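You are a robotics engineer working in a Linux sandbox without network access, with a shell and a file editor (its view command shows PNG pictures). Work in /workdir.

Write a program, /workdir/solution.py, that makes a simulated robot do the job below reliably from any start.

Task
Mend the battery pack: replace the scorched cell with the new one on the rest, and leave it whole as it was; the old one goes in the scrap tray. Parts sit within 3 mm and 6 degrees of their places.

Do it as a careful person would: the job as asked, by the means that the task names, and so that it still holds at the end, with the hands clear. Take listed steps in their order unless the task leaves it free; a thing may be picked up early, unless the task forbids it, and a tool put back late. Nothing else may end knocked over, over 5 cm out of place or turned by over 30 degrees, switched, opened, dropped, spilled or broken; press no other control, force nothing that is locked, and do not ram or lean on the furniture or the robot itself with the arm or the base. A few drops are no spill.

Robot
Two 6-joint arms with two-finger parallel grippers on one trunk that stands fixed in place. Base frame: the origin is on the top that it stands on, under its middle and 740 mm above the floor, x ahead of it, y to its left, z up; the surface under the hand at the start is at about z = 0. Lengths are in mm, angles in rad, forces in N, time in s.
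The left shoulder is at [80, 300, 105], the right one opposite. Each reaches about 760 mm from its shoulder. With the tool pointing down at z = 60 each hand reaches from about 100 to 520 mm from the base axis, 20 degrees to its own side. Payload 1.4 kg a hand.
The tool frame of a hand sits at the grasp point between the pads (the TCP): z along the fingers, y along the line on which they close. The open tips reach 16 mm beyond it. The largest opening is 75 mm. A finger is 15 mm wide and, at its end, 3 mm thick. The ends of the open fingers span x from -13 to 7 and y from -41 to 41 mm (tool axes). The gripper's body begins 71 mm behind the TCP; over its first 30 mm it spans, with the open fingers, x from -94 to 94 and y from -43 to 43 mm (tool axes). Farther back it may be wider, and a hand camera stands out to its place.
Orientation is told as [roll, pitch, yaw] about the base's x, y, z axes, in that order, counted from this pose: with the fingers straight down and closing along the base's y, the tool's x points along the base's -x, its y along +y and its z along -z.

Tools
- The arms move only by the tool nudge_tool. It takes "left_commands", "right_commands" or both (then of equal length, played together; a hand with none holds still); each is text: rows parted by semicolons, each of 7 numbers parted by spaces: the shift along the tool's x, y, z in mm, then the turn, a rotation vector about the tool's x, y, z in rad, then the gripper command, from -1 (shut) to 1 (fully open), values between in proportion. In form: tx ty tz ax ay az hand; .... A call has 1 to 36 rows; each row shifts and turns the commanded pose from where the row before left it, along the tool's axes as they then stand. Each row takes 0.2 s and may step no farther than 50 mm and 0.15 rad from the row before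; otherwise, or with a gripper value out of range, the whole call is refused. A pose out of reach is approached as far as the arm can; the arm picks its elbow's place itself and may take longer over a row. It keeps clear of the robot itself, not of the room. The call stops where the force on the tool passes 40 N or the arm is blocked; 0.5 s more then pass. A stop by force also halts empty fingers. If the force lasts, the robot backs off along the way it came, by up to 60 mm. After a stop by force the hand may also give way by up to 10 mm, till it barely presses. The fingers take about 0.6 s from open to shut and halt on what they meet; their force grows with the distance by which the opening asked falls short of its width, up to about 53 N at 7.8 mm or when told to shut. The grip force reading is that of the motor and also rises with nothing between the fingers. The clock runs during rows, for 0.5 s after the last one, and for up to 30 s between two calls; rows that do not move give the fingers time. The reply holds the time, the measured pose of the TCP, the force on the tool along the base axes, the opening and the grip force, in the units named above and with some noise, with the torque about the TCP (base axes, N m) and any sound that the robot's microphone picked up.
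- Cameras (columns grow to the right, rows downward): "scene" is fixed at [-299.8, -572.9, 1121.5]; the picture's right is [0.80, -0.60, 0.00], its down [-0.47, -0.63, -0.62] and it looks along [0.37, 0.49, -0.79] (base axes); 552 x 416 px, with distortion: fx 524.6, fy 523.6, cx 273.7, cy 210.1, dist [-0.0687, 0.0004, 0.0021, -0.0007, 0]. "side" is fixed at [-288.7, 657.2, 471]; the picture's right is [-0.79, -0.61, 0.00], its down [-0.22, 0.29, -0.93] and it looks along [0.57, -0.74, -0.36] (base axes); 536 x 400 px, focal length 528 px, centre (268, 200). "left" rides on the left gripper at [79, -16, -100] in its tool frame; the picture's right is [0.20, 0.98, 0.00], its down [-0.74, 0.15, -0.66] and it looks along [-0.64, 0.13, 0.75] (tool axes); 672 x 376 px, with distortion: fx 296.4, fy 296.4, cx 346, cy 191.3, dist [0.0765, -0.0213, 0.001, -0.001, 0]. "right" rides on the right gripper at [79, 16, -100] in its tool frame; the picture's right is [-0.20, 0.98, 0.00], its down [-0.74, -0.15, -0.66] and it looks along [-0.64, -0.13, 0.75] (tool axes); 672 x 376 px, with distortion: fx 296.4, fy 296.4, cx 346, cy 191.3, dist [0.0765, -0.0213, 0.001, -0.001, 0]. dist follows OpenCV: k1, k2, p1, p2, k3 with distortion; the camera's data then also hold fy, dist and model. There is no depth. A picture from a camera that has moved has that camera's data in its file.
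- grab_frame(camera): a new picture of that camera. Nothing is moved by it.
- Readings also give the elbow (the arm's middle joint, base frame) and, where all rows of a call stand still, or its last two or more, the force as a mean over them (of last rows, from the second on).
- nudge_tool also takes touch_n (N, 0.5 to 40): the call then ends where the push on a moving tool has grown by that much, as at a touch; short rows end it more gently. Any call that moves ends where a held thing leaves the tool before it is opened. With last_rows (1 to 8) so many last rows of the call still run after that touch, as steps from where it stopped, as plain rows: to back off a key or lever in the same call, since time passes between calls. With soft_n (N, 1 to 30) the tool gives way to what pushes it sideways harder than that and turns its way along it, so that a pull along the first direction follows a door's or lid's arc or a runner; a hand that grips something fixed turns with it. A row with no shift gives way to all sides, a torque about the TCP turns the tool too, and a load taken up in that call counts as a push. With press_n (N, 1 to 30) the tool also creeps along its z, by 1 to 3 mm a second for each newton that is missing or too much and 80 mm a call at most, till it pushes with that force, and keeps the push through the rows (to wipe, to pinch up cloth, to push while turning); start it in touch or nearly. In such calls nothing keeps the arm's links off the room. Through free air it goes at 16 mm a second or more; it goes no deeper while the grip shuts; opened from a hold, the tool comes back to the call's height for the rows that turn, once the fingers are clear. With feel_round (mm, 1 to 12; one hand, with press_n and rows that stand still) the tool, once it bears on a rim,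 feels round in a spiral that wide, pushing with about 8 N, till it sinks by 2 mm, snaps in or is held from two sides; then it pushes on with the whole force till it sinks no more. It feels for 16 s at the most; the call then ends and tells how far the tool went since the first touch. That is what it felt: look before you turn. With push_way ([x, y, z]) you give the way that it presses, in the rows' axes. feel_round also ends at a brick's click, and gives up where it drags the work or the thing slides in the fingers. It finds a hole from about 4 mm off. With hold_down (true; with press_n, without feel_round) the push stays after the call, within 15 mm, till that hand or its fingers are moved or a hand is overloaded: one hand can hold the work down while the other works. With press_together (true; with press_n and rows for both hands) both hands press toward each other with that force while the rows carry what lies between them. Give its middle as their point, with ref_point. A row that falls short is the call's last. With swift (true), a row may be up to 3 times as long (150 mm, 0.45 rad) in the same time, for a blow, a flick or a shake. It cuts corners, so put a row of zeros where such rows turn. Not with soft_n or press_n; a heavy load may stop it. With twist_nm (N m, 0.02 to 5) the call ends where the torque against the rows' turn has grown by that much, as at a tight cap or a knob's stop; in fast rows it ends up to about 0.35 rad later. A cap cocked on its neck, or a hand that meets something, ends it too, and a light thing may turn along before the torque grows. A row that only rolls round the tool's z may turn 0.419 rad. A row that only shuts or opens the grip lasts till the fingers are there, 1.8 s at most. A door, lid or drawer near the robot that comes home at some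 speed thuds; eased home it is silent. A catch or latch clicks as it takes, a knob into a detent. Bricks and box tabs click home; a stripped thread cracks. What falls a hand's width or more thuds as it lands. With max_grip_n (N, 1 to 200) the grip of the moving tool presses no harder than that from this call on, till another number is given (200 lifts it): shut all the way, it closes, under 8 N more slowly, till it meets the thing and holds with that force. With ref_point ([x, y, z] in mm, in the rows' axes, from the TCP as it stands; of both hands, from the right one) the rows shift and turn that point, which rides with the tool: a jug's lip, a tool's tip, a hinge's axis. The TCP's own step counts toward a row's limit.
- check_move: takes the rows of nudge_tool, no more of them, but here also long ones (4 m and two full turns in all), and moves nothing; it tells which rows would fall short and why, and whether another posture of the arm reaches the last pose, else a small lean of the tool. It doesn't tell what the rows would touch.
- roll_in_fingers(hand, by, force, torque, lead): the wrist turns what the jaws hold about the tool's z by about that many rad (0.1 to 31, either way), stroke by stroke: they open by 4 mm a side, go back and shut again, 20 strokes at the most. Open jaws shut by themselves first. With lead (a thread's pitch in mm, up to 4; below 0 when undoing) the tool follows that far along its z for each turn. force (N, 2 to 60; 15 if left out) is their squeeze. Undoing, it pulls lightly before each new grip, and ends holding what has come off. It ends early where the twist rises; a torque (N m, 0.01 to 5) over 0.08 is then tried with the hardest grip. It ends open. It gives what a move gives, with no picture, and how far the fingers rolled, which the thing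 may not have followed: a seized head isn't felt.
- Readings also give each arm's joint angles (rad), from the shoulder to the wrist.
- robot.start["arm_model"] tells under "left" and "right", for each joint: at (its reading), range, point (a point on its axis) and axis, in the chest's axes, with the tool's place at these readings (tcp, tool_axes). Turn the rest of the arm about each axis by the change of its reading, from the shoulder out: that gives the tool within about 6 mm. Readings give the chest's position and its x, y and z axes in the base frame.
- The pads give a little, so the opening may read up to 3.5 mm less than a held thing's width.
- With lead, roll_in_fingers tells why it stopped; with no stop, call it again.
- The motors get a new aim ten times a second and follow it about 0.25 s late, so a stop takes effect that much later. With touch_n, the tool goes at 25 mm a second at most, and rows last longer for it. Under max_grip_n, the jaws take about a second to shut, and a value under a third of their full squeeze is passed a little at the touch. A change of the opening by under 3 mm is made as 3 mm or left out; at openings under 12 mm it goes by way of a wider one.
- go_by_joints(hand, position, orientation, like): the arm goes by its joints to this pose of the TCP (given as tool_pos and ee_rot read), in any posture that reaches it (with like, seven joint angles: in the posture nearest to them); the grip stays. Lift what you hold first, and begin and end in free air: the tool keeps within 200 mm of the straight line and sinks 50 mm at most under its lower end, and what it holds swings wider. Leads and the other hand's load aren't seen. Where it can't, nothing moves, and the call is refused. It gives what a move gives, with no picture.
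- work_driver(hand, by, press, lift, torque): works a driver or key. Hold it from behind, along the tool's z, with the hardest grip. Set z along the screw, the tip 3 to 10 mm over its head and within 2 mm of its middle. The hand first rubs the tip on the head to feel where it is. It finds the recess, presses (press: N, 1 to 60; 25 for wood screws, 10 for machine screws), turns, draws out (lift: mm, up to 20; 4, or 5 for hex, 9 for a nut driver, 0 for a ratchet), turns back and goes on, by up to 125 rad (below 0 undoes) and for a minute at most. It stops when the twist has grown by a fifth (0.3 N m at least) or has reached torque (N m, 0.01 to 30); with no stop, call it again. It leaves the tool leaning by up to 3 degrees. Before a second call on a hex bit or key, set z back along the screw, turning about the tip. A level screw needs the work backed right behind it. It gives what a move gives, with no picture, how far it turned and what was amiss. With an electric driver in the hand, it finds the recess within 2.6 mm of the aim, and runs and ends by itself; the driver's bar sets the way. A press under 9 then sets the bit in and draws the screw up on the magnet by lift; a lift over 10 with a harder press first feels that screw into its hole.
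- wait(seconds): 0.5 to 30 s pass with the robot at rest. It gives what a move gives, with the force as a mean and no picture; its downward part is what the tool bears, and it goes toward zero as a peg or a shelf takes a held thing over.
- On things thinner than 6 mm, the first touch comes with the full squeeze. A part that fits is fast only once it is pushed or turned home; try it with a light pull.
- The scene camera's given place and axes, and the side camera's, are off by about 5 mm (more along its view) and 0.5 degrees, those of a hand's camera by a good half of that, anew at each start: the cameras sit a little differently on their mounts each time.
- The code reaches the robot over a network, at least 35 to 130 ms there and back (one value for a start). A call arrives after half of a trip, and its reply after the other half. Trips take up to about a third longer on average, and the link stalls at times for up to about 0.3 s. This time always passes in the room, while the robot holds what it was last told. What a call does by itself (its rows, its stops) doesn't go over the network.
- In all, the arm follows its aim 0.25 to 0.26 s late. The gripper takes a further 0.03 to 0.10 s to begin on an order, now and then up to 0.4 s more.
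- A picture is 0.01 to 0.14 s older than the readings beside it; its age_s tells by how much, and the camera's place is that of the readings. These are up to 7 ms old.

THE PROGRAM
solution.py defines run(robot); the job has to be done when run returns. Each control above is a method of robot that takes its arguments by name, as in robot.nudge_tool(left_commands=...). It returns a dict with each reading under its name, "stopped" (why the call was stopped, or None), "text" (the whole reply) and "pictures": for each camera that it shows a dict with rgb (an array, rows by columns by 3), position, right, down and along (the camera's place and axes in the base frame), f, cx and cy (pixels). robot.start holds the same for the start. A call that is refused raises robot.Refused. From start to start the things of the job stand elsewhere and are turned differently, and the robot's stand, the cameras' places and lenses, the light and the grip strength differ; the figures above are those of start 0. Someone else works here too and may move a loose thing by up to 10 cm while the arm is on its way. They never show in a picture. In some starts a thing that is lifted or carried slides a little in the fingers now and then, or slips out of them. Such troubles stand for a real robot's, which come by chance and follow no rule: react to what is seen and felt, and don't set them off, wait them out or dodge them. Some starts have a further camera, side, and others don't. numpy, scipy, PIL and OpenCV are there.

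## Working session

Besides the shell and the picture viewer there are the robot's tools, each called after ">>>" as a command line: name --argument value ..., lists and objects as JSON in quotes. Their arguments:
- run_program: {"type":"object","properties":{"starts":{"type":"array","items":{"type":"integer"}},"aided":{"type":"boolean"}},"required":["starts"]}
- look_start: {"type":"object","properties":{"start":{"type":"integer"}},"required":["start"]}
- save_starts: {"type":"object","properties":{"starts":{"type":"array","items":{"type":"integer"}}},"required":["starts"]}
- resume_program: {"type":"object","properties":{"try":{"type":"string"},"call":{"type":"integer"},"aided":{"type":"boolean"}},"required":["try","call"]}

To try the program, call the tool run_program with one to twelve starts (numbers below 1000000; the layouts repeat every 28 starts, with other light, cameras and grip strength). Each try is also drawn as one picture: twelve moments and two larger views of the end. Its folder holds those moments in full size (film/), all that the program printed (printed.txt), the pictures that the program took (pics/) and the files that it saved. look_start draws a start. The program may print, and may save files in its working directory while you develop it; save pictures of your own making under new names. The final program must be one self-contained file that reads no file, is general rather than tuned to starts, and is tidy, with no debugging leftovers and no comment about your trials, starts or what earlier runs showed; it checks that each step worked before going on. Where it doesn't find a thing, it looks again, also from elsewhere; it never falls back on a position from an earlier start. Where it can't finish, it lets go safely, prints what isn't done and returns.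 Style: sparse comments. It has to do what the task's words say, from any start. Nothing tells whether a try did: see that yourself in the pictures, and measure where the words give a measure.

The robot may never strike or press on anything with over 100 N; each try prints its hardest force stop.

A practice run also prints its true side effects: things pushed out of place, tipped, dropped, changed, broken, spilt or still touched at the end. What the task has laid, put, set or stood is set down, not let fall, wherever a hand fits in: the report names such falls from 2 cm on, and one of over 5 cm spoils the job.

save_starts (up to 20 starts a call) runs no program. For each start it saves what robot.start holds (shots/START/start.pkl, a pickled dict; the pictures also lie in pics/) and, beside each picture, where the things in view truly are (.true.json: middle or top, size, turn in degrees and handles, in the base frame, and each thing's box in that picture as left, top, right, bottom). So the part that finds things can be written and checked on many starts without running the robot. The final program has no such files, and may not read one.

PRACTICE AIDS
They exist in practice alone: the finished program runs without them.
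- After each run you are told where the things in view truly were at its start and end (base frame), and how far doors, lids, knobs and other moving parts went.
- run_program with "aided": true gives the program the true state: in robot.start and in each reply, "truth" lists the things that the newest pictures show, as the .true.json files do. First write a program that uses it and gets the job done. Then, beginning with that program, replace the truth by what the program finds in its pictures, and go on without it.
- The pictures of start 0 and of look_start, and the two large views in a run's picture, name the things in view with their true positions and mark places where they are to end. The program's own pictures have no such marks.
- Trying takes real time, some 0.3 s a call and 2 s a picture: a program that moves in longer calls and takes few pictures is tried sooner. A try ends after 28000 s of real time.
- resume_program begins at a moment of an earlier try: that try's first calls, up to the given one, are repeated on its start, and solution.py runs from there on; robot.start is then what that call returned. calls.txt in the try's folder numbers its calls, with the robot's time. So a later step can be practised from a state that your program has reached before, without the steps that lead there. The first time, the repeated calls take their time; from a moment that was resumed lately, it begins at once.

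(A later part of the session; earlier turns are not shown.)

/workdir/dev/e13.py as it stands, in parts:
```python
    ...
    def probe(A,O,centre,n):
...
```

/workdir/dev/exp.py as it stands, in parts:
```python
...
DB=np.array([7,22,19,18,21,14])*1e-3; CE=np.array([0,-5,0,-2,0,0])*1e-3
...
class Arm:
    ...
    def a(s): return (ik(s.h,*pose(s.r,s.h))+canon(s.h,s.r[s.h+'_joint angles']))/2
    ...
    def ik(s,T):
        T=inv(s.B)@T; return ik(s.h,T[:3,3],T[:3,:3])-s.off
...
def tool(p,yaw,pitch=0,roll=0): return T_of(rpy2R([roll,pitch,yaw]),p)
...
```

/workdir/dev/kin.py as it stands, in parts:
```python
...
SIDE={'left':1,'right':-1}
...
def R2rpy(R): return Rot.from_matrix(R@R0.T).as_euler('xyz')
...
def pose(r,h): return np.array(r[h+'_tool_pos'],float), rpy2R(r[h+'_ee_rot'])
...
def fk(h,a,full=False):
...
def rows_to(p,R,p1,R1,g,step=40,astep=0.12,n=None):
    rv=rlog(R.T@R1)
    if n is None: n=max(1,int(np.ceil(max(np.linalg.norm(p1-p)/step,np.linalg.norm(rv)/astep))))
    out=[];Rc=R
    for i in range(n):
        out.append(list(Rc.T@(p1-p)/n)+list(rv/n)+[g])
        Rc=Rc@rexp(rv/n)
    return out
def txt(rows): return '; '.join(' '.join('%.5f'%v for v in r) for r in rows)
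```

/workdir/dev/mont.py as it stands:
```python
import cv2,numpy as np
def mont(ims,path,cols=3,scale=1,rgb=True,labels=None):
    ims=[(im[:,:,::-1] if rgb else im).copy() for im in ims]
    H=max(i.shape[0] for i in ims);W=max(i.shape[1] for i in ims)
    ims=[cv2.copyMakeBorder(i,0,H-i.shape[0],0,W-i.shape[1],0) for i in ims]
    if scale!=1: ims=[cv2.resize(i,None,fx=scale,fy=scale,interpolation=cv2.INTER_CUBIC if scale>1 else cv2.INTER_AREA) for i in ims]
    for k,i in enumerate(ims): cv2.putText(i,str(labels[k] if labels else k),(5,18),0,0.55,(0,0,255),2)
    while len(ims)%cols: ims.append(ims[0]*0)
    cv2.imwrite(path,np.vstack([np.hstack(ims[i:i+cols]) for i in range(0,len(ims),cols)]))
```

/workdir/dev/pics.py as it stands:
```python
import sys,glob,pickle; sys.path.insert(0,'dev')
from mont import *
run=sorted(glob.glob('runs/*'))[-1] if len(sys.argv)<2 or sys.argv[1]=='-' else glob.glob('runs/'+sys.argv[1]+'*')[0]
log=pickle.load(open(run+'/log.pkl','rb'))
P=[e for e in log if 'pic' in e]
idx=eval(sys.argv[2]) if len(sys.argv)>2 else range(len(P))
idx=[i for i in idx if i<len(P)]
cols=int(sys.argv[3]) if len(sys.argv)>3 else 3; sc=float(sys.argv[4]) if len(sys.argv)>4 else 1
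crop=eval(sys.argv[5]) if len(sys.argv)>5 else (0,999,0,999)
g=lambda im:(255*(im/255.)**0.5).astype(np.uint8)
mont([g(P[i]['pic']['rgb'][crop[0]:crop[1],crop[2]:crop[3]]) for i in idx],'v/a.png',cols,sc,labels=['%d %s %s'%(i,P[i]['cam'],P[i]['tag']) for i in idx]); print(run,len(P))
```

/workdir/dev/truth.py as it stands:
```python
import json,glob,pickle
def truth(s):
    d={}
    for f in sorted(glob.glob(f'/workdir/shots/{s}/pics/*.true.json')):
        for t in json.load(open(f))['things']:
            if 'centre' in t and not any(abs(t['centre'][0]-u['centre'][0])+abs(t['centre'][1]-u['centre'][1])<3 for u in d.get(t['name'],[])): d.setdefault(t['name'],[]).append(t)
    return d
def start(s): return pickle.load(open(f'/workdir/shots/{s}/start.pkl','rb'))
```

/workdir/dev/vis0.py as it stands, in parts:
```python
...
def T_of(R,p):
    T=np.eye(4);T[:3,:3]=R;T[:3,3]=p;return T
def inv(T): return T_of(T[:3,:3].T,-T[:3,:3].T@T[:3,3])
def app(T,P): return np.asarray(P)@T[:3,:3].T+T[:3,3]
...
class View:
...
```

View /workdir/start0/pics/000_scene.png

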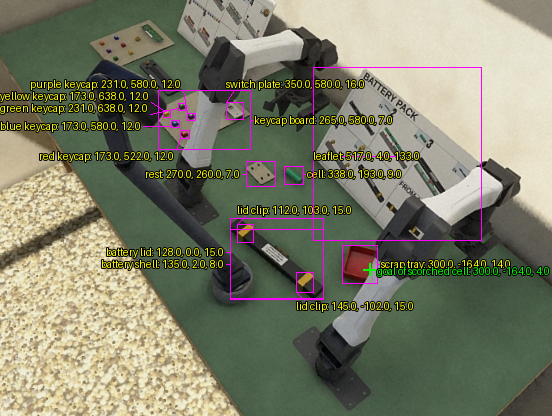

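```bash
cd /workdir; python3 - <<'E'
import pickle,glob
for r in sorted(glob.glob('runs/*')):
    try: log=pickle.load(open(r+'/log.pkl','rb'))
    except Exception as e: print(r,'-'); continue
    P=[e for e in log if isinstance(e,dict) and 'pic' in e]
    print(r,len(P),[(i,p.get('cam'),p.get('tag')) for i,p in enumerate(P)][:30] if r[5:8]!='004' else '')
E
python3 dev/pics.py 011 "[0,1,2,3]" 2 1
```

```text
runs/003_start3 0 []
runs/004_start1 58 
runs/005_start1 0 []
runs/006_start1 13 [(0, 'left', ''), (1, 'left', ''), (2, 'right', ''), (3, 'left', ''), (4, 'right', ''), (5, 'left', ''), (6, 'left', ''), (7, 'left', ''), (8, 'left', ''), (9, 'left', ''), (10, 'right', ''), (11, 'left', ''), (12, 'left', '')]
runs/007_start1 6 [(0, 'left', ''), (1, 'side', ''), (2, 'left', ''), (3, 'side', ''), (4, 'left', ''), (5, 'right', '')]
runs/008_start1 4 [(0, 'scene', ''), (1, 'side', ''), (2, 'left', ''), (3, 'right', '')]
runs/009_start1 6 [(0, 'right', ''), (1, 'side', ''), (2, 'right', ''), (3, 'right', ''), (4, 'right', ''), (5, 'side', '')]
runs/010_start1 4 [(0, 'right', ''), (1, 'right', ''), (2, 'right', ''), (3, 'side', '')]
runs/011_start1 7 [(0, 'right', ''), (1, 'right', ''), (2, 'right', ''), (3, 'right', ''), (4, 'right', ''), (5, 'right', ''), (6, 'right', '')]
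runs/012_start1 9 [(0, 'right', ''), (1, 'right', ''), (2, 'right', ''), (3, 'right', ''), (4, 'right', ''), (5, 'right', ''), (6, 'left', ''), (7, 'left', ''), (8, 'left', '')]
runs/013_start1 6 [(0, 'left', ''), (1, 'left', ''), (2, 'left', ''), (3, 'right', ''), (4, 'right', ''), (5, 'right', '')]
runs/014_start1 9 [(0, 'right', ''), (1, 'left', ''), (2, 'right', ''), (3, 'left', ''), (4, 'right', ''), (5, 'right', ''), (6, 'right', ''), (7, 'right', ''), (8, 'right', '')]
runs/015_start1 5 [(0, 'left', ''), (1, 'left', ''), (2, 'left', ''), (3, 'left', ''), (4, 'left', '')]
runs/016_start1 3 [(0, 'left', ''), (1, 'left', ''), (2, 'left', '')]
runs/017_start1 3 [(0, 'left', ''), (1, 'left', ''), (2, 'left', '')]
runs/018_start1 7 [(0, 'right', ''), (1, 'right', ''), (2, 'right', ''), (3, 'right', ''), (4, 'right', ''), (5, 'right', ''), (6, 'right', '')]
runs/019_start1 7 [(0, 'right', ''), (1, 'right', ''), (2, 'right', ''), (3, 'right', ''), (4, 'right', ''), (5, 'right', ''), (6, 'right', '')]
runs/020_start1 6 [(0, 'right', ''), (1, 'right', ''), (2, 'right', ''), (3, 'right', ''), (4, 'right', ''), (5, 'right', '')]
runs/021_start1 5 [(0, 'left', ''), (1, 'left', ''), (2, 'left', ''), (3, 'left', ''), (4, 'side', '')]
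runs/011_start1 7
```

View /workdir/v/a.png

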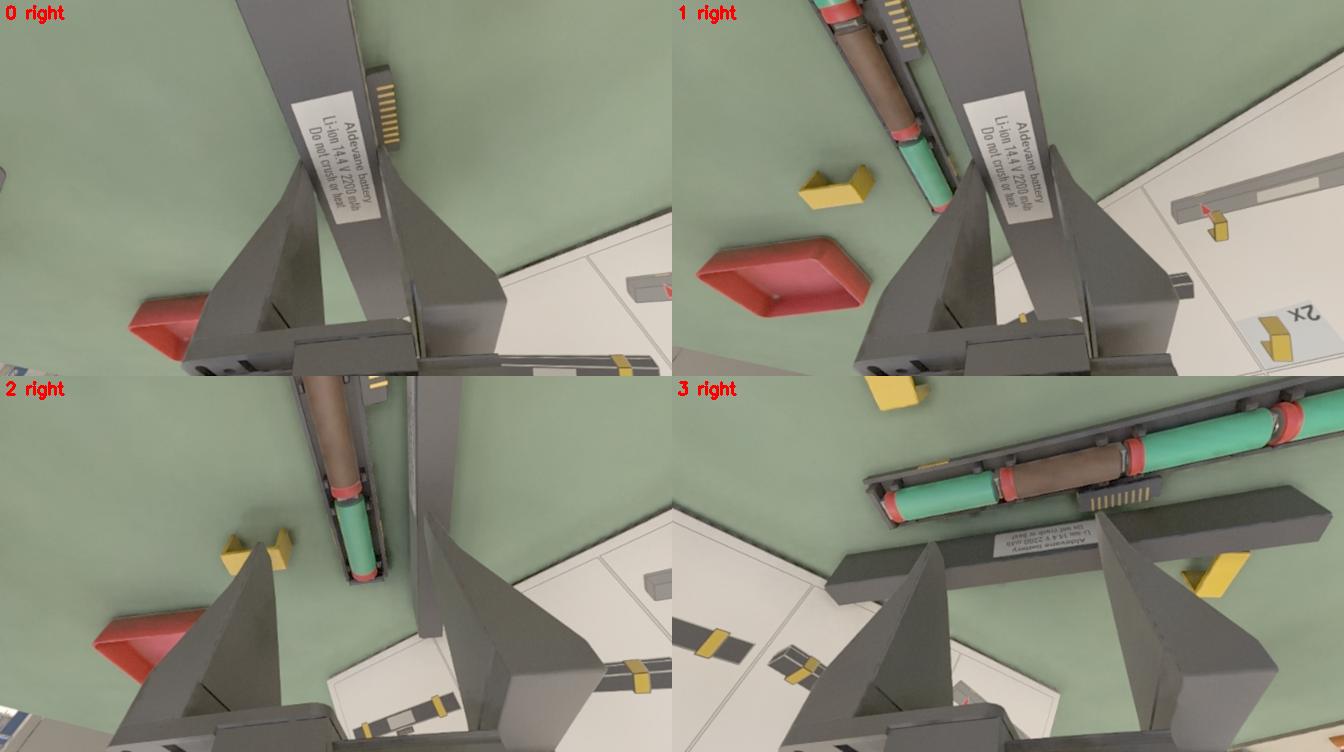

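```bash
cd /workdir; python3 - <<'E'
import sys; sys.path.insert(0,'dev')
from truth import *; from mont import *
S=[start(s) for s in range(28)]
mont([s['pictures']['scene']['rgb'] for s in S],'v/a.png',6,0.5)
print([int('side' in s['pictures']) for s in S])
for i,s in enumerate(S): print(i,s['left_tool_pos'],s['right_tool_pos'],s['chest position'],[ (k,v['rgb'].shape[:2],round(v['f'])) for k,v in s['pictures'].items()], s['pictures']['scene']['position'])
print(S[0].keys())
E
```

```text
[1, 1, 1, 1, 1, 1, 1, 1, 1, 1, 1, 1, 1, 1, 1, 1, 1, 1, 1, 1, 1, 1, 1, 1, 1, 1, 1, 1]
0 [398.7, 292.9, 116.2] [400.6, -293.0, 122.8] [0.2, 0.2, 105.0] [('scene', (416, 552), 525), ('right', (376, 672), 296), ('left', (376, 672), 296), ('side', (400, 536), 528)] [-299.8 -572.9 1121.5]
1 [399.1, 292.0, 119.3] [398.5, -291.7, 125.7] [-0.0, 0.1, 105.1] [('scene', (416, 552), 525), ('right', (376, 672), 296), ('left', (376, 672), 296), ('side', (400, 536), 550)] [-365.1  525.1 1117.6]
2 [397.8, 292.2, 114.4] [399.6, -293.6, 121.7] [-0.1, -0.1, 105.0] [('scene', (416, 552), 525), ('right', (376, 672), 296), ('left', (376, 672), 296), ('side', (400, 536), 550)] [-309.9  656.3  942.7]
3 [301.9, 241.9, 179.7] [399.6, -292.5, 128.0] [-0.0, 0.0, 105.0] [('scene', (416, 552), 525), ('right', (376, 672), 296), ('left', (376, 672), 296), ('side', (400, 536), 518)] [-282.  -175.9  832. ]
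4 [399.5, 292.7, 116.5] [399.4, -292.9, 122.5] [0.1, 0.0, 105.1] [('scene', (416, 552), 525), ('right', (376, 672), 296), ('left', (376, 672), 296), ('side', (400, 536), 550)] [-211.4 1075.5 1199.4]
5 [400.3, 292.0, 110.4] [299.2, -239.4, 125.4] [-0.0, -0.0, 105.1] [('scene', (416, 552), 498), ('right', (376, 672), 296), ('left', (376, 672), 296), ('side', (400, 536), 550)] [-191.   109.9  866.9]
6 [398.2, 292.8, 116.7] [399.9, -293.7, 122.8] [-0.0, -0.1, 105.0] [('scene', (416, 552), 525), ('right', (376, 672), 296), ('left', (376, 672), 296), ('side', (400, 536), 550)] [-92.2 387.6 787.2]
7 [399.4, 292.5, 119.3] [300.9, -241.1, 126.3] [-0.0, -0.0, 105.3] [('scene', (416, 552), 499), ('right', (376, 672), 296), ('left', (376, 672), 296), ('side', (400, 536), 550)] [-382.9   67.5  670.4]
8 [399.1, 292.8, 115.1] [399.4, -292.8, 122.6] [-0.1, -0.1, 105.0] [('scene', (416, 552), 525), ('right', (376, 672), 296), ('left', (376, 672), 296), ('side', (400, 536), 550)] [ 626.5 -705.8 1022.5]
9 [302.6, 240.8, 181.5] [400.9, -292.5, 122.5] [-0.1, 0.2, 104.9] [('scene', (416, 552), 525), ('right', (376, 672), 296), ('left', (376, 672), 296), ('side', (400, 536), 550)] [-671.4  171.2  843.2]
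10 [399.2, 292.0, 114.9] [400.4, -293.6, 122.3] [-0.0, 0.1, 105.0] [('scene', (416, 552), 525), ('right', (376, 672), 296), ('left', (376, 672), 296), ('side', (400, 536), 550)] [-124.2  291.2  845.2]
11 [398.6, 292.5, 115.4] [399.8, -292.8, 122.6] [0.1, 0.0, 105.2] [('scene', (416, 552), 525), ('right', (376, 672), 296), ('left', (376, 672), 296), ('side', (400, 536), 550)] [  -2.1 1024.3  822.5]
12 [399.3, 291.3, 110.9] [400.3, -292.5, 121.3] [0.0, 0.1, 105.0] [('scene', (416, 552), 525), ('right', (376, 672), 296), ('left', (376, 672), 296), ('side', (400, 536), 550)] [ -126.3 -1683.1  1402.1]
13 [398.4, 293.0, 118.2] [301.3, -239.7, 124.8] [-0.0, 0.0, 105.0] [('scene', (416, 552), 525), ('right', (376, 672), 296), ('left', (376, 672), 296), ('side', (400, 536), 550)] [-355.5  232.2  722.7]
14 [303.4, 241.4, 290.8] [399.5, -292.9, 123.2] [-0.1, -0.0, 105.0] [('scene', (416, 552), 421), ('right', (376, 672), 296), ('left', (376, 672), 296), ('side', (400, 536), 550)] [-214.6  236.7  753.9]
15 [399.7, 292.9, 115.1] [401.1, -293.7, 122.1] [-0.1, 0.1, 105.2] [('scene', (416, 552), 525), ('right', (376, 672), 296), ('left', (376, 672), 296), ('side', (400, 536), 550)] [-129.3  405.6  814.8]
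16 [398.8, 292.3, 115.8] [400.9, -292.2, 122.9] [0.1, 0.2, 105.0] [('scene', (416, 552), 525), ('right', (376, 672), 296), ('left', (376, 672), 296), ('side', (400, 536), 550)] [-331.1  782.8  827.7]
17 [400.3, 292.3, 115.1] [400.3, -293.2, 122.5] [0.3, -0.1, 105.1] [('scene', (416, 552), 462), ('right', (376, 672), 296), ('left', (376, 672), 296), ('side', (400, 536), 507)] [622.7 287.8 894.4]
18 [399.1, 291.9, 115.6] [399.2, -293.1, 121.8] [-0.0, 0.1, 105.0] [('scene', (416, 552), 525), ('right', (376, 672), 296), ('left', (376, 672), 296), ('side', (400, 536), 550)] [   49.5 -1064.7   805.5]
19 [399.3, 292.5, 118.8] [299.6, -240.1, 125.0] [0.0, 0.1, 104.9] [('scene', (416, 552), 525), ('right', (376, 672), 296), ('left', (376, 672), 296), ('side', (400, 536), 550)] [ -87.6 -589.4 1050.9]
20 [400.3, 291.9, 115.5] [399.0, -292.5, 122.7] [-0.1, -0.1, 105.1] [('scene', (416, 552), 525), ('right', (376, 672), 296), ('left', (376, 672), 296), ('side', (400, 536), 496)] [134.3 689.1 647.2]
21 [400.1, 292.4, 132.2] [309.9, -293.1, 294.3] [0.0, -0.1, 105.0] [('scene', (416, 552), 525), ('right', (376, 672), 296), ('left', (376, 672), 296), ('side', (400, 536), 550)] [1381.5  375.4  779.1]
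22 [398.4, 292.9, 116.2] [398.4, -293.2, 123.1] [-0.1, 0.0, 105.1] [('scene', (416, 552), 525), ('right', (376, 672), 296), ('left', (376, 672), 296), ('side', (400, 536), 550)] [ 385.1 -698.7  853.9]
23 [399.1, 292.2, 111.1] [400.5, -292.8, 123.2] [-0.1, -0.1, 105.1] [('scene', (416, 552), 525), ('right', (376, 672), 296), ('left', (376, 672), 296), ('side', (400, 536), 550)] [-204.3 -480.9  756.9]
24 [398.1, 291.9, 115.3] [399.9, -292.2, 122.4] [-0.0, -0.1, 104.9] [('scene', (416, 552), 525), ('right', (376, 672), 296), ('left', (376, 672), 296), ('side', (400, 536), 414)] [-290.1  382.7  823.2]
25 [399.7, 292.3, 114.8] [399.5, -294.0, 122.5] [0.1, -0.0, 105.1] [('scene', (416, 552), 525), ('right', (376, 672), 296), ('left', (376, 672), 296), ('side', (400, 536), 498)] [-50.6 857.9 934.6]
26 [399.3, 291.4, 115.4] [398.8, -292.9, 122.6] [-0.0, 0.2, 105.1] [('scene', (416, 552), 498), ('right', (376, 672), 296), ('left', (376, 672), 296), ('side', (400, 536), 550)] [ 36.4 589.3 897.5]
27 [399.5, 292.6, 115.3] [399.6, -293.2, 122.2] [-0.1, 0.0, 104.9] [('scene', (416, 552), 525), ('right', (376, 672), 296), ('left', (376, 672), 296), ('side', (400, 536), 550)] [622.2 447.1 737.6]
dict_keys(['stopped', 'text', 't', 'left_tool_pos', 'left_ee_rot', 'left_force', 'left_wrist_torque', 'left_gripper_width', 'left_grasp_force', 'left_joint angles', 'left_elbow', 'right_tool_pos', 'right_ee_rot', 'right_force', 'right_wrist_torque', 'right_gripper_width', 'right_grasp_force', 'right_joint angles', 'right_elbow', 'chest position', 'chest axes', 'pictures', 'arm_model'])
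```

View /workdir/v/a.png

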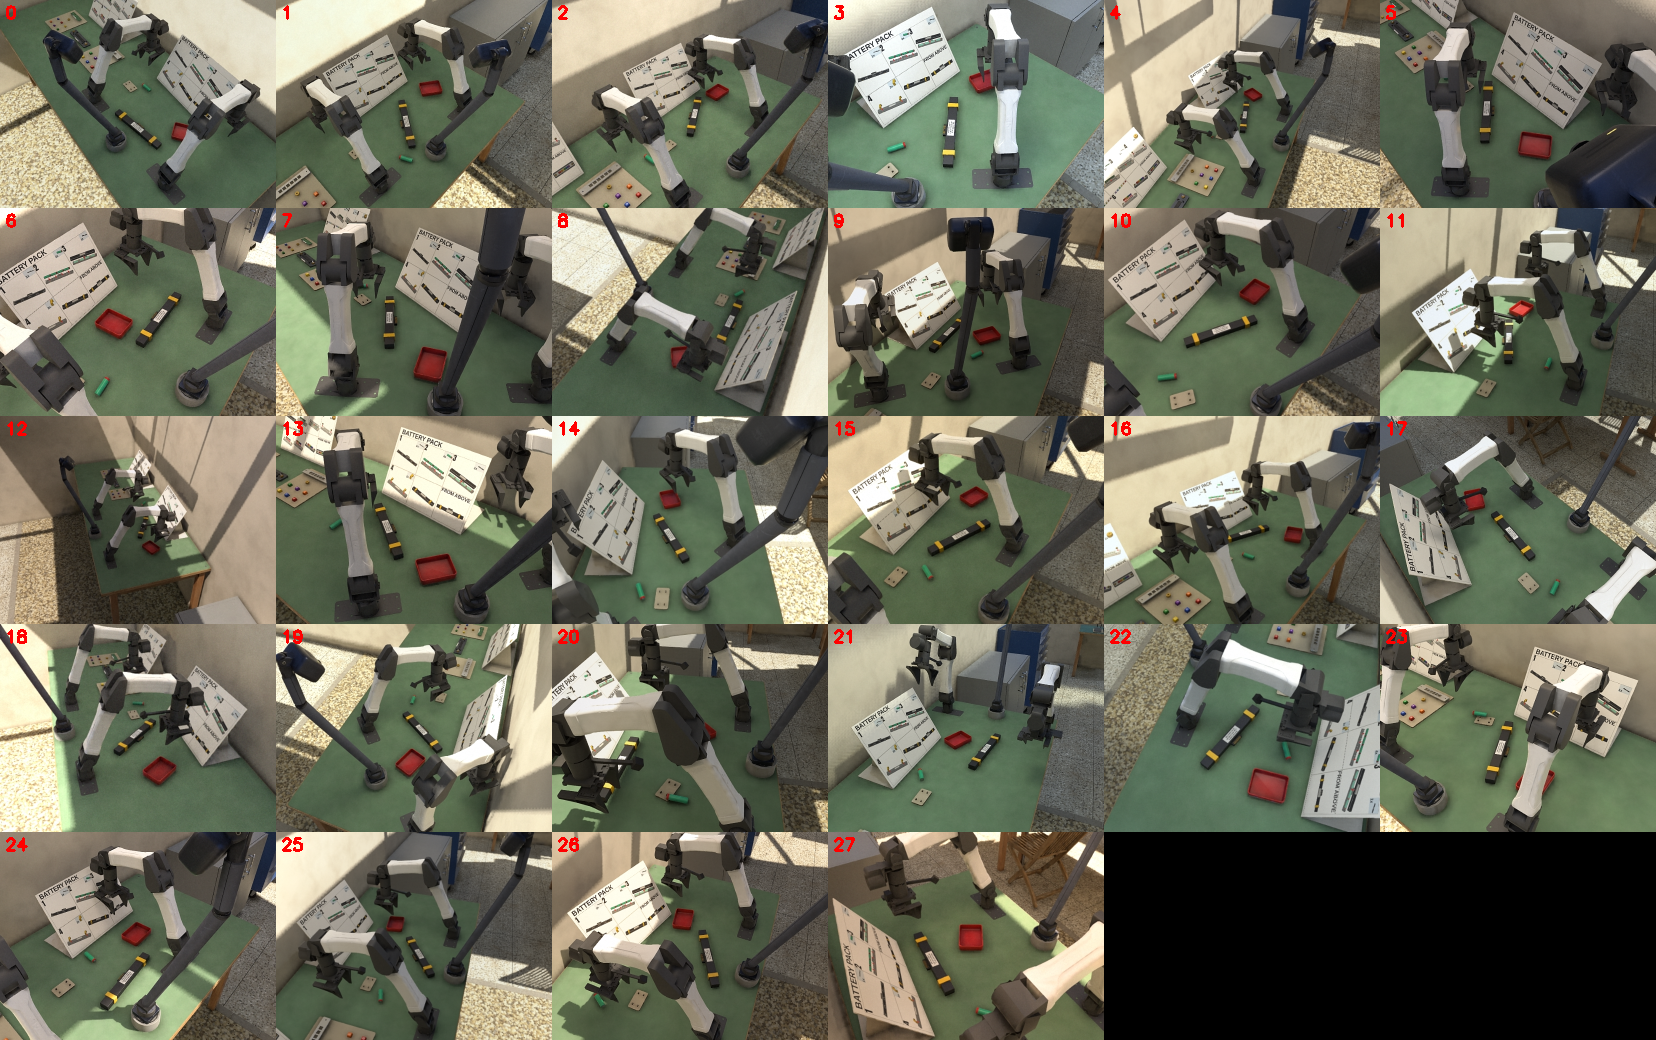

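```bash
cd /workdir; cat dev/e13.py | head -60; python3 - <<'E'
import pickle
P=pickle.load(open('runs/021_start1/probe.pkl','rb'))
print(len(P),P[0].keys())
for i in (0,1,45,46): print(P[i]['text'][:700]); print('--')
E
timeout 500 python3 dev/t4.py | grep -A2 "grav+backlash\|gain med\|+base\|+gain" | cut -c1-250
```

```text
def run(robot):
    L,R=Arm(robot,'left'),Arm(robot,'right'); d=np.radians
    rng=np.random.default_rng(0); PR=[]
    lo=np.array([-2.5,-1.5,-1.5,-1.5,-1.5,-2.]);hi=np.array([2.5,2,1.45,1.5,1.5,2])
    def probe(A,O,centre,n):
        k=0
        while k<n:
            u=rng.normal(size=3)*[1,1,.25];u/=np.linalg.norm(u)
            Rr=rz(rng.uniform(-3.2,3.2))@ry(rng.uniform(0,.8))@rz(rng.uniform(-3.2,3.2))@R0
            c=np.array(centre)+rng.normal(size=3)*[25,25,15]
            ps=[c+u*s for s in np.linspace(280,42,35)]
            As=[ik(A.h,p,Rr) for p in ps]
            if any(a is None or (a<lo).any() or (a>hi).any() for a in As) or min(p[2] for p in ps)<-30: continue
            rows=rows_to(*A.c,ps[0],Rr,A.g,n=1)+[list(Rr.T@(ps[1]-ps[0]))+[0,0,0,A.g]]*34
            try: t=robot.check_move(**{A.h+'_commands':txt(rows)})['text']
            except robot.Refused as e: t='REFUSED '+str(e)
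            PR.append(dict(h=A.h,As=As,other=O.a(),oc=ik(O.h,*O.c),w=(A.g,O.g),text=t,kind=centre));k+=1
    try:
        R.goto(tool([300,-400,150],0),n=0)
        L.goto(tool([250,220,130],0),n=0)
        probe(L,R,(0,0,30),40)
        L.goto(tool([300,300,130],0),n=0)
        for yaw in (d(0),d(90),d(135)):
            R.goto(tool([270,-100,90],yaw),n=0)
            L.goto(tool([260,110,110],d(-85),-.6),n=0);L.r=L.r;L.pic();LOG[-1]['T']=(L.T(),R.T(),R.a()+R.off)
            probe(L,R,(270,-100,90),25)
            if yaw==0: R.grip(0);L.r=R.r;L.pic();LOG[-1]['T']=(L.T(),R.T(),R.a()+R.off)
        L.pic('side');LOG[-1]['T']=(L.T(),R.T(),R.a()+R.off)
    finally: save(); pickle.dump(PR,open('probe.pkl','wb'))
    for p in PR[:3]+PR[45:47]: print(p['text'][:500])
115 dict_keys(['h', 'As', 'other', 'oc', 'w', 'text', 'kind'])
left hand would fall short: row 1, 2, 3, 4, 5, 6, 7, 8, 9, 10, 11, 12, 13, 14, 15, 16, 17, 18, 19, 20, 21, 22, 23, 24, 25, 26, 27, 28, 29, 30, 31, 32, 33, 34, 35 (row 1: the arm would meet the robot's body; short by 88.0 mm and 0.838 rad; no clear posture reaches the last pose from here)
--
left hand would fall short: row 1, 2, 3, 4, 5, 6, 7, 8, 9, 10, 11, 12, 13, 14, 15, 16, 17, 18, 19, 20, 21, 22, 23, 24, 25, 26, 27, 28, 29, 30, 31, 32, 33, 34, 35 (row 1: the arm would meet the robot's body; short by 336.0 mm and 0.716 rad; no clear posture reaches the last pose from here)
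--
left hand would fall short: row 1, 2, 3, 4, 5, 6, 7, 8, 9, 10, 11, 12, 13 (row 1: the arm would meet the robot's body; short by 146.0 mm and 0.192 rad; another posture of the arm reaches the last pose)
--
left hand would fall short: row 3, 4, 5, 6, 7, 8, 9, 10, 11, 12, 13, 14, 15, 16, 17, 18, 19, 20, 21, 22, 23, 24, 25, 26, 27, 28, 29, 30, 31, 32, 33, 34, 35 (row 3: the arm would meet the other arm; short by 8.0 mm and 0.0 rad; no clear posture reaches the last pose from here; it does with the tool turned by [-0.367, -0.157, -0.332] rad about the base axes)
--
right +base 95 med [0.74 0.71 0.61 0.35 0.27 0.26]
   off [ 0.45  0.13  0.29 -3.41  0.61  0.89] mount [ 0.8   0.99 -2.3 ] [-0.38  0.05  0.03] base [-7.38 -1.28 -2.11] [ 0.38 -1.44 -0.84]
   grav [0. 0. 0. 0. 0. 0.] bl [0. 0. 0. 0. 0. 0.] gain [0. 0. 0. 0. 0. 0.]
--
right +grav+backlash 42 med [0.31 0.38 0.42 0.26 0.24 0.09]
   off [ 0.54  0.31 -0.79 -2.92  0.19  1.04] mount [ 0.72 -0.46 -0.05] [-0.23  0.11  0.09] base [-9.15 -2.59 -0.32] [ 0.6  -1.32 -0.74]
   grav [-0.    0.86  0.76  9.08  0.5   1.52] bl [2.9  0.38 0.42 1.39 3.07 1.71] gain [0. 0. 0. 0. 0. 0.]
right +gain 41 med [0.3  0.4  0.4  0.24 0.23 0.08]
   off [ 0.48  0.19 -0.23 -3.21  0.17  1.02] mount [ 0.69 -0.29 -0.33] [-0.22  0.12  0.1 ] base [-9.1  -2.44  0.07] [ 0.52 -1.27 -0.76]
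   grav [-0.    0.79 -0.14 11.93  2.02  0.07] bl [2.92 0.34 0.44 1.5  3.09 1.47] gain [ 0.12 -0.28 -0.25  0.18  0.31 -0.06]
--
left +base 82 med [0.57 0.47 0.43 0.17 0.18 0.23]
   off [-0.3   0.04  0.21  2.28  2.49  5.66] mount [-0.87  0.6   0.98] [ 0.39 -0.12 -0.03] base [ 9.16 -5.51 -3.55] [ 0.15 -0.27 -0.77]
   grav [0. 0. 0. 0. 0. 0.] bl [0. 0. 0. 0. 0. 0.] gain [0. 0. 0. 0. 0. 0.]
--
left +grav+backlash 39 med [0.36 0.3  0.25 0.16 0.19 0.07]
   off [-0.24  0.15 -0.04  2.58  2.6   5.93] mount [-1.3  -0.95  2.5 ] [ 0.26 -0.01  0.07] base [ 7.77 -5.67 -2.34] [ 0.06 -0.19 -0.67]
   grav [-0.    0.32 -0.84 11.74 14.4   2.98] bl [ 2.65  0.98 -0.37  0.6   1.3   2.22] gain [0. 0. 0. 0. 0. 0.]
left +gain 37 med [0.35 0.24 0.28 0.14 0.21 0.08]
   off [-0.35 -0.42  0.36  2.59  2.58  5.94] mount [-1.29 -0.84  2.77] [ 0.18 -0.01  0.08] base [ 7.58 -5.58 -1.91] [ 0.02 -0.2  -0.67]
   grav [ 0.    2.01 -2.34 13.11  1.23  5.6 ] bl [ 2.64  1.06 -0.4   0.56  1.14  2.92] gain [-0.22 -1.23 -0.06  0.03 -0.89  0.18]
```

```bash
cd /workdir; python3 - <<'E'
import sys,glob; sys.path.insert(0,'dev')
from vis0 import *
from mont import *
L=[]
for r in sorted(glob.glob('runs/0*')):
    try: log=pickle.load(open(r+'/log.pkl','rb'))
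    except: continue
    k=0
    for e in log:
        if isinstance(e,dict) and 'pic' in e:
            if e.get('cam') in('left','right') and 'r' in e: L.append((r[5:8],k,e['cam'],e['r'][e['cam']+'_gripper_width']))
            k+=1
print([l for l in L if l[3]<5 or 14<l[3]<45])
E
```

```text
[('006', 4, 'right', 40.1), ('006', 10, 'right', 40.1), ('007', 0, 'left', 0.0), ('007', 2, 'left', 0.0), ('007', 4, 'left', 0.0), ('007', 5, 'right', 40.1), ('008', 2, 'left', 0.0), ('008', 3, 'right', 40.1), ('009', 3, 'right', 0.0), ('009', 4, 'right', 0.0), ('010', 1, 'right', 33.3), ('010', 2, 'right', 33.3), ('011', 0, 'right', 33.3), ('011', 1, 'right', 33.3), ('013', 3, 'right', 30.6), ('013', 4, 'right', 16.7), ('013', 5, 'right', 16.7), ('014', 0, 'right', 16.7), ('014', 1, 'left', 0.0), ('014', 2, 'right', 16.7), ('014', 3, 'left', 0.0), ('014', 4, 'right', 16.7), ('015', 0, 'left', 39.8), ('015', 1, 'left', 16.7), ('015', 2, 'left', 16.7), ('015', 3, 'left', 16.7), ('015', 4, 'left', 16.7), ('016', 0, 'left', 0.0), ('016', 1, 'left', 0.0), ('016', 2, 'left', 0.0), ('017', 0, 'left', 16.7), ('017', 1, 'left', 16.7), ('017', 2, 'left', 16.7), ('018', 0, 'right', 33.3), ('018', 1, 'right', 33.3), ('018', 2, 'right', 33.0), ('018', 3, 'right', 33.0), ('018', 4, 'right', 33.0), ('018', 5, 'right', 33.0), ('018', 6, 'right', 33.0), ('019', 0, 'right', 33.3), ('019', 2, 'right', 33.0), ('019', 4, 'right', 40.1), ('019', 5, 'right', 40.1), ('019', 6, 'right', 40.1), ('020', 0, 'right', 40.1), ('020', 1, 'right', 40.1), ('020', 2, 'right', 40.1), ('020', 3, 'right', 40.1), ('020', 4, 'right', 40.1), ('020', 5, 'right', 40.1)]
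```

```bash
cd /workdir; cat > dev/data.py <<'E'
import glob,pickle
def pics(run):
    log=pickle.load(open(glob.glob('/workdir/runs/%s*'%run)[0]+'/log.pkl','rb'))
    return [e for e in log if isinstance(e,dict) and 'pic' in e]
E
python3 - <<'E'
import sys,glob; sys.path.insert(0,'dev')
from vis0 import *
from mont import *
from data import *
def und(p):
    K=np.array([[p['f'],0,p['cx']-.5],[0,p['f'],p['cy']-.5],[0,0,1]])
    im=cv2.undistort(p['rgb'],K,np.array(p['dist'],float))
    im=(255*(im/255.)**0.45).astype(np.uint8)
    im=cv2.resize(im[110:,60:],None,fx=2,fy=2,interpolation=cv2.INTER_CUBIC)
    for x in range(100,672,50): cv2.line(im,(2*(x-60),0),(2*(x-60),8),(255,0,0)); cv2.putText(im,str(x),(2*(x-60)-12,20),0,.4,(255,0,0))
    for y in range(150,376,50): cv2.line(im,(0,2*(y-110)),(8,2*(y-110)),(255,0,0)); cv2.putText(im,str(y),(10,2*(y-110)+4),0,.4,(255,0,0))
    return im
mont([und(pics('011')[2]['pic']),und(pics('009')[3]['pic'])],'v/a.png',1,1)
p=pics('011')[2]['pic']; print({k:v for k,v in p.items() if k!='rgb'})
E
```

```text
{'position': array([221.2,  -5.2, 182.5]), 'right': array([ 0.6848,  0.7242, -0.0806]), 'down': array([ 0.5912, -0.4875,  0.6425]), 'along': array([ 0.426 , -0.4878, -0.762 ]), 'f': 296.4, 'cx': 346.0, 'cy': 191.3, 'fy': 296.4, 'dist': array([ 0.0765, -0.0213,  0.001 , -0.001 ,  0.    ]), 'model': 'radial', 'age_s': 0.04}
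```

View /workdir/v/a.png

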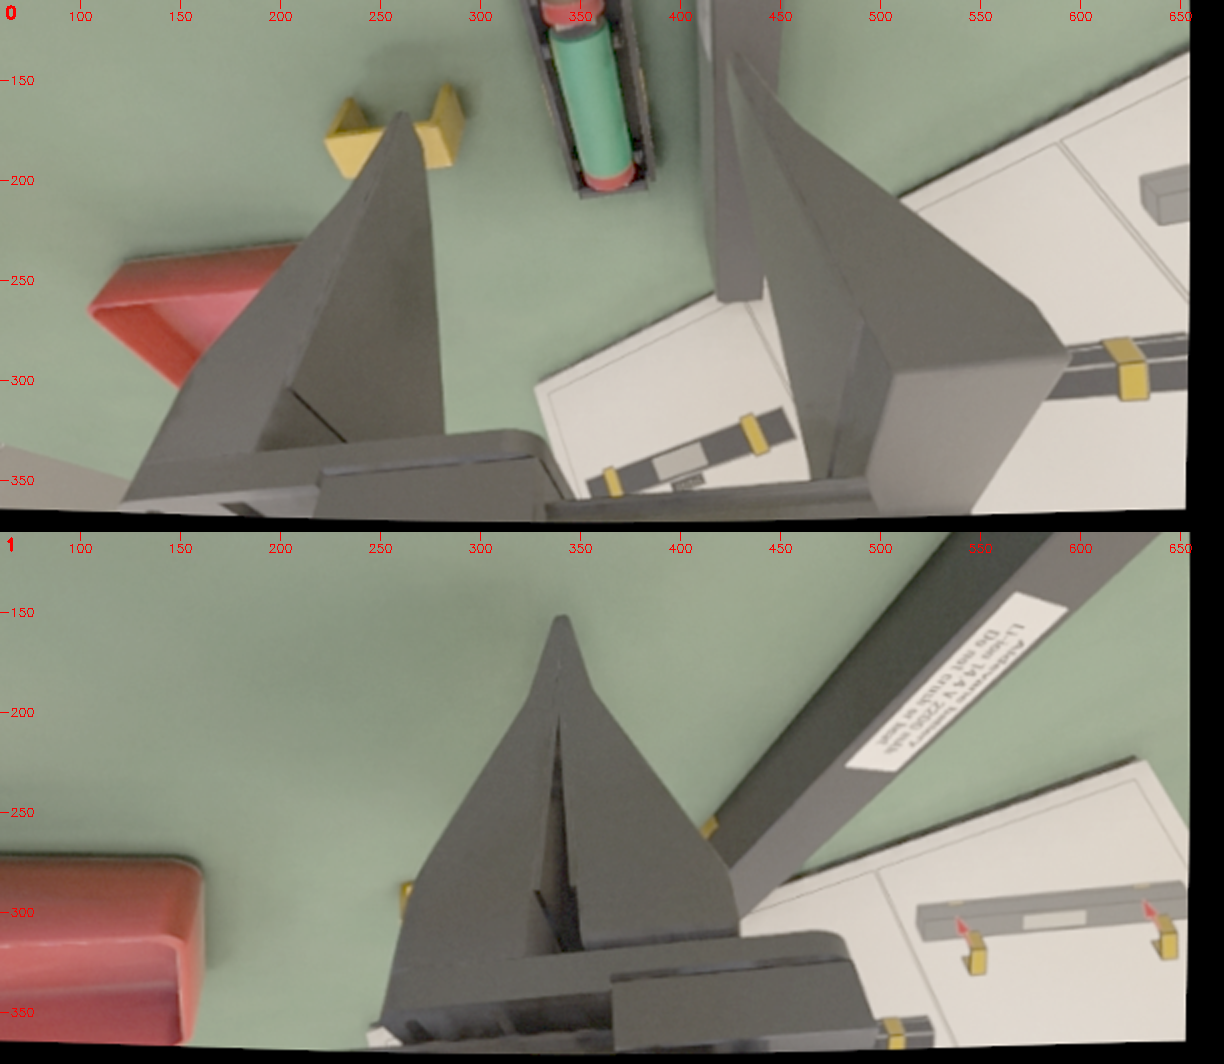

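```bash
cd /workdir; cat > dev/f1.py <<'E'
import sys,glob; sys.path.insert(0,'dev')
from vis0 import *
from mont import *
from data import *
from scipy.optimize import least_squares
np.set_printoptions(precision=4,suppress=True,linewidth=200)
for h,run in (('right','011'),('left','015')):
    Ms=[inv(T_of(*pose(e['r'],h)[::-1]))@View(e['pic']).T for e in pics('004')+pics(run) if e.get('cam')==h and 'r' in e]
    print(h,len(Ms),np.median(Ms,0))
    if h=='right': M=np.median(Ms,0)
def pr(P): c=app(inv(M),P); return c[...,:2]/c[...,2:]*296.4+[345.5,190.8]
def tri(obs):
    f=lambda p:np.concatenate([pr(np.array([p[0],sg*(p[1]+w/2),p[2]]))-uv for sg,w,uv in obs])
    s=least_squares(f,[0,3,0]); print(s.x.round(1),s.fun.round(1))
tri([(1,75,(428,135)),(-1,75,(259,166)),(1,0,(344,151)),(-1,0,(338,151))])
tri([(1,75,(457,171)),(-1,75,(240,205)),(1,0,(357,188)),(-1,0,(325,190))])
tri([(1,75,(578,261)),(-1,75,(160,290)),(1,0,(425,281)),(-1,0,(270,280))])
tri([(-1,75,(204,303)),(-1,0,(329,289)),(1,75,(490,270))])
E
python3 dev/f1.py; python3 dev/pics.py 021 "[0,1,2,3]" 2 1
```

```text
right 7 [[  -0.2024   -0.738    -0.6436   79.451 ]
 [   0.9793   -0.1523   -0.1334   17.022 ]
 [   0.0004   -0.6572    0.7537 -100.4973]
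 [   0.        0.        0.        1.    ]]
left 5 [[   0.2026   -0.738    -0.6434   79.207 ]
 [   0.9793    0.1531    0.1332  -16.6674]
 [  -0.0004   -0.6571    0.7538 -100.1454]
 [   0.        0.        0.        1.    ]]
[ 7.7  1.2 11.1] [ 0.9  0.7  0.3 -0.8 -0.5 -0.5  0.1  0.5]
[  4.5   6.5 -11.3] [-1.3  0.1 -1.2  0.1  0.9 -1.5  1.   1.4]
[  2.1  25.1 -51. ] [-12.   -5.9  -3.4  11.9   1.6 -10.   -6.2   9.6]
[  8.    2.5 -56.7] [-0.1 -0.4 -0.3 -0.3 -0.2  0.7]
runs/021_start1 5
```

View /workdir/v/a.png

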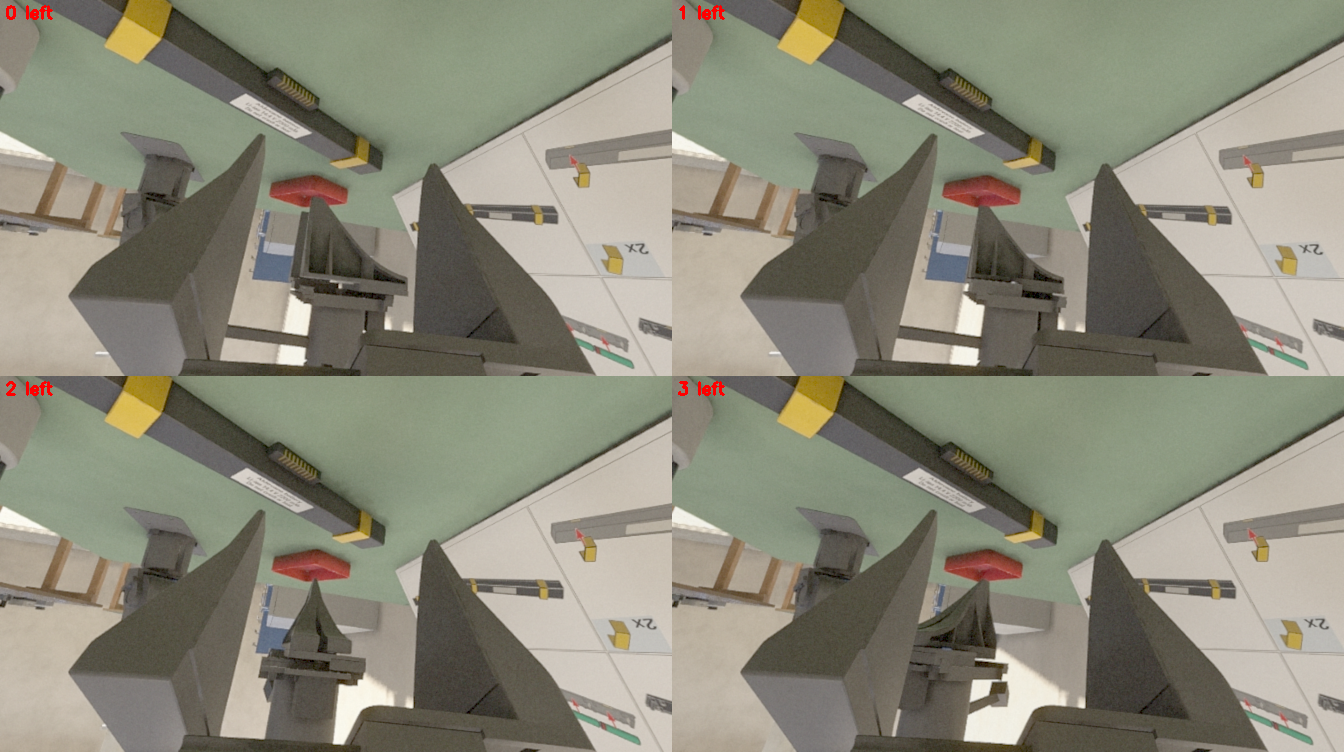

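```bash
cd /workdir; cat > dev/e14.py <<'E'
def run(robot):
    out=[]
    A={h:Arm(robot,h) for h in SIDE}
    base={}
    for h,a in A.items():
        T=tool([330,170*SIDE[h],60],-.5*SIDE[h]); a.r=robot.go_by_joints(hand=h,position=T[:3,3].tolist(),orientation=R2rpy(T[:3,:3]).tolist()); a.c=T[:3,3],T[:3,:3]; base[h]=ik(h,*a.c)
    def go(d,tag,n=1):
        kw={}
        for h,a in A.items():
            p1,R1=fk(h,base[h]+d); kw[h+'_commands']=txt(rows_to(*a.c,p1,R1,1,n=n)); a.c=p1,R1
        r=robot.nudge_tool(**kw)
        out.append((tag,d.copy(),[ik(h,*pose(r,h))-base[h] for h in A]))
    d=np.zeros(6)
    d+=.06; go(d,'big',4); go(d,'rest'); go(d,'rest')
    for i in range(14): d+=.001; go(d,'up')
    d-=DB*1.2; go(d,'back')
    for i in range(20): d-=DB*.07; go(d,'down')
    for i in range(10): d-=.003; go(d,'down3')
    d+=DB*1.2; go(d,'back')
    for i in range(16): d+=DB*.1; go(d,'up')
    pickle.dump(out,open('steps.pkl','wb'))
E
cat dev/kin.py dev/exp.py dev/e14.py > solution.py
```

```text
(no output)
```

>>> run_program --starts '[1,24]'

```text
start 1: the program ran to its end; ended at 55 s after 67 calls; force stops 0; side effects: none; picture: runs/022_start1/film.png
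truly, at the start (base frame, mm): battery shell middle [221.0, -15.0, 8.0], turned -35.0 degrees; cell middle [72.0, 129.0, 9.0], turned 25.0 degrees; battery lid middle [217.0, -20.0, 15.0], turned -35.0 degrees; lid clip middle [132.0, 39.0, 15.0], turned -35.0 degrees; lid clip middle [303.0, -79.0, 15.0], turned -35.0 degrees; scrap tray top [286.0, -288.0, 4.0], turned -125.0 degrees; scrap tray middle [286.0, -288.0, 14.0], turned -125.0 degrees; rest middle [270.0, 260.0, 7.0], turned -90.0 degrees; leaflet middle [523.0, -34.0, 133.0], turned -89.0 degrees; orange keycap middle [231.0, 522.0, 12.0], turned -90.0 degrees; switch plate middle [350.0, 580.0, 16.0], turned -90.0 degrees; thumb nut middle [290.0, 580.0, 12.0], turned 0.0 degrees; keycap board middle [265.0, 580.0, 7.0], turned -90.0 degrees; red keycap middle [173.0, 522.0, 12.0], turned -90.0 degrees; purple keycap middle [231.0, 580.0, 12.0], turned -90.0 degrees; blue keycap middle [173.0, 580.0, 12.0], turned -90.0 degrees
truly, at the end (base frame, mm): battery shell middle [221.0, -15.0, 8.0], turned -35.0 degrees; cell middle [72.0, 129.0, 9.0], turned 25.0 degrees; battery lid middle [217.0, -20.0, 15.0], turned -35.0 degrees; lid clip middle [132.0, 39.0, 15.0], turned -35.0 degrees; lid clip middle [303.0, -79.0, 15.0], turned -35.0 degrees; scrap tray top [286.0, -288.0, 4.0], turned -125.0 degrees; rest middle [270.0, 260.0, 7.0], turned -90.0 degrees; scrap tray middle [286.0, -288.0, 14.0], turned -125.0 degrees; leaflet middle [523.0, -34.0, 133.0], turned -89.0 degrees; orange keycap middle [231.0, 522.0, 12.0], turned -90.0 degrees; red keycap middle [173.0, 522.0, 12.0], turned -90.0 degrees; switch plate middle [350.0, 580.0, 16.0], turned -90.0 degrees; thumb nut middle [290.0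, 580.0, 12.0], turned 0.0 degrees; keycap board middle [265.0, 580.0, 7.0], turned -90.0 degrees; purple keycap middle [231.0, 580.0, 12.0], turned -90.0 degrees; blue keycap middle [173.0, 580.0, 12.0], turned -90.0 degrees

start 24: the program ran to its end; ended at 56 s after 67 calls; force stops 0; side effects: none; picture: runs/022_start24/film.png
truly, at the start (base frame, mm): battery shell middle [168.0, -78.0, 8.0], turned -80.0 degrees; cell middle [360.0, -63.0, 9.0], turned 176.0 degrees; battery lid middle [162.0, -79.0, 15.0], turned -80.0 degrees; lid clip middle [145.0, 24.0, 15.0], turned -80.0 degrees; lid clip middle [179.0, -182.0, 15.0], turned -80.0 degrees; scrap tray top [306.0, -298.0, 4.0], turned 95.0 degrees; leaflet middle [525.0, -211.0, 133.0], turned -86.0 degrees; scrap tray middle [306.0, -298.0, 14.0], turned 95.0 degrees; switch plate middle [400.0, 430.0, 16.0], turned -90.0 degrees; orange keycap middle [281.0, 372.0, 12.0], turned -90.0 degrees; thumb nut middle [340.0, 430.0, 12.0], turned 0.0 degrees; keycap board middle [315.0, 430.0, 7.0], turned -90.0 degrees; rest middle [320.0, 110.0, 7.0], turned -90.0 degrees; leaflet middle [584.0, 670.0, 133.0], turned -90.0 degrees
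truly, at the end (base frame, mm): battery shell middle [168.0, -78.0, 8.0], turned -80.0 degrees; cell middle [360.0, -63.0, 9.0], turned 176.0 degrees; battery lid middle [162.0, -79.0, 15.0], turned -80.0 degrees; lid clip middle [145.0, 24.0, 15.0], turned -80.0 degrees; lid clip middle [179.0, -182.0, 15.0], turned -80.0 degrees; scrap tray top [306.0, -298.0, 4.0], turned 95.0 degrees; rest middle [320.0, 110.0, 7.0], turned -90.0 degrees; scrap tray middle [306.0, -298.0, 14.0], turned 95.0 degrees; orange keycap middle [281.0, 372.0, 12.0], turned -90.0 degrees; leaflet middle [525.0, -211.0, 133.0], turned -86.0 degrees; thumb nut middle [340.0, 430.0, 12.0], turned 0.0 degrees; keycap board middle [315.0, 430.0, 7.0], turned -90.0 degrees; switch plate middle [400.0, 430.0, 16.0], turned -90.0 degrees
```

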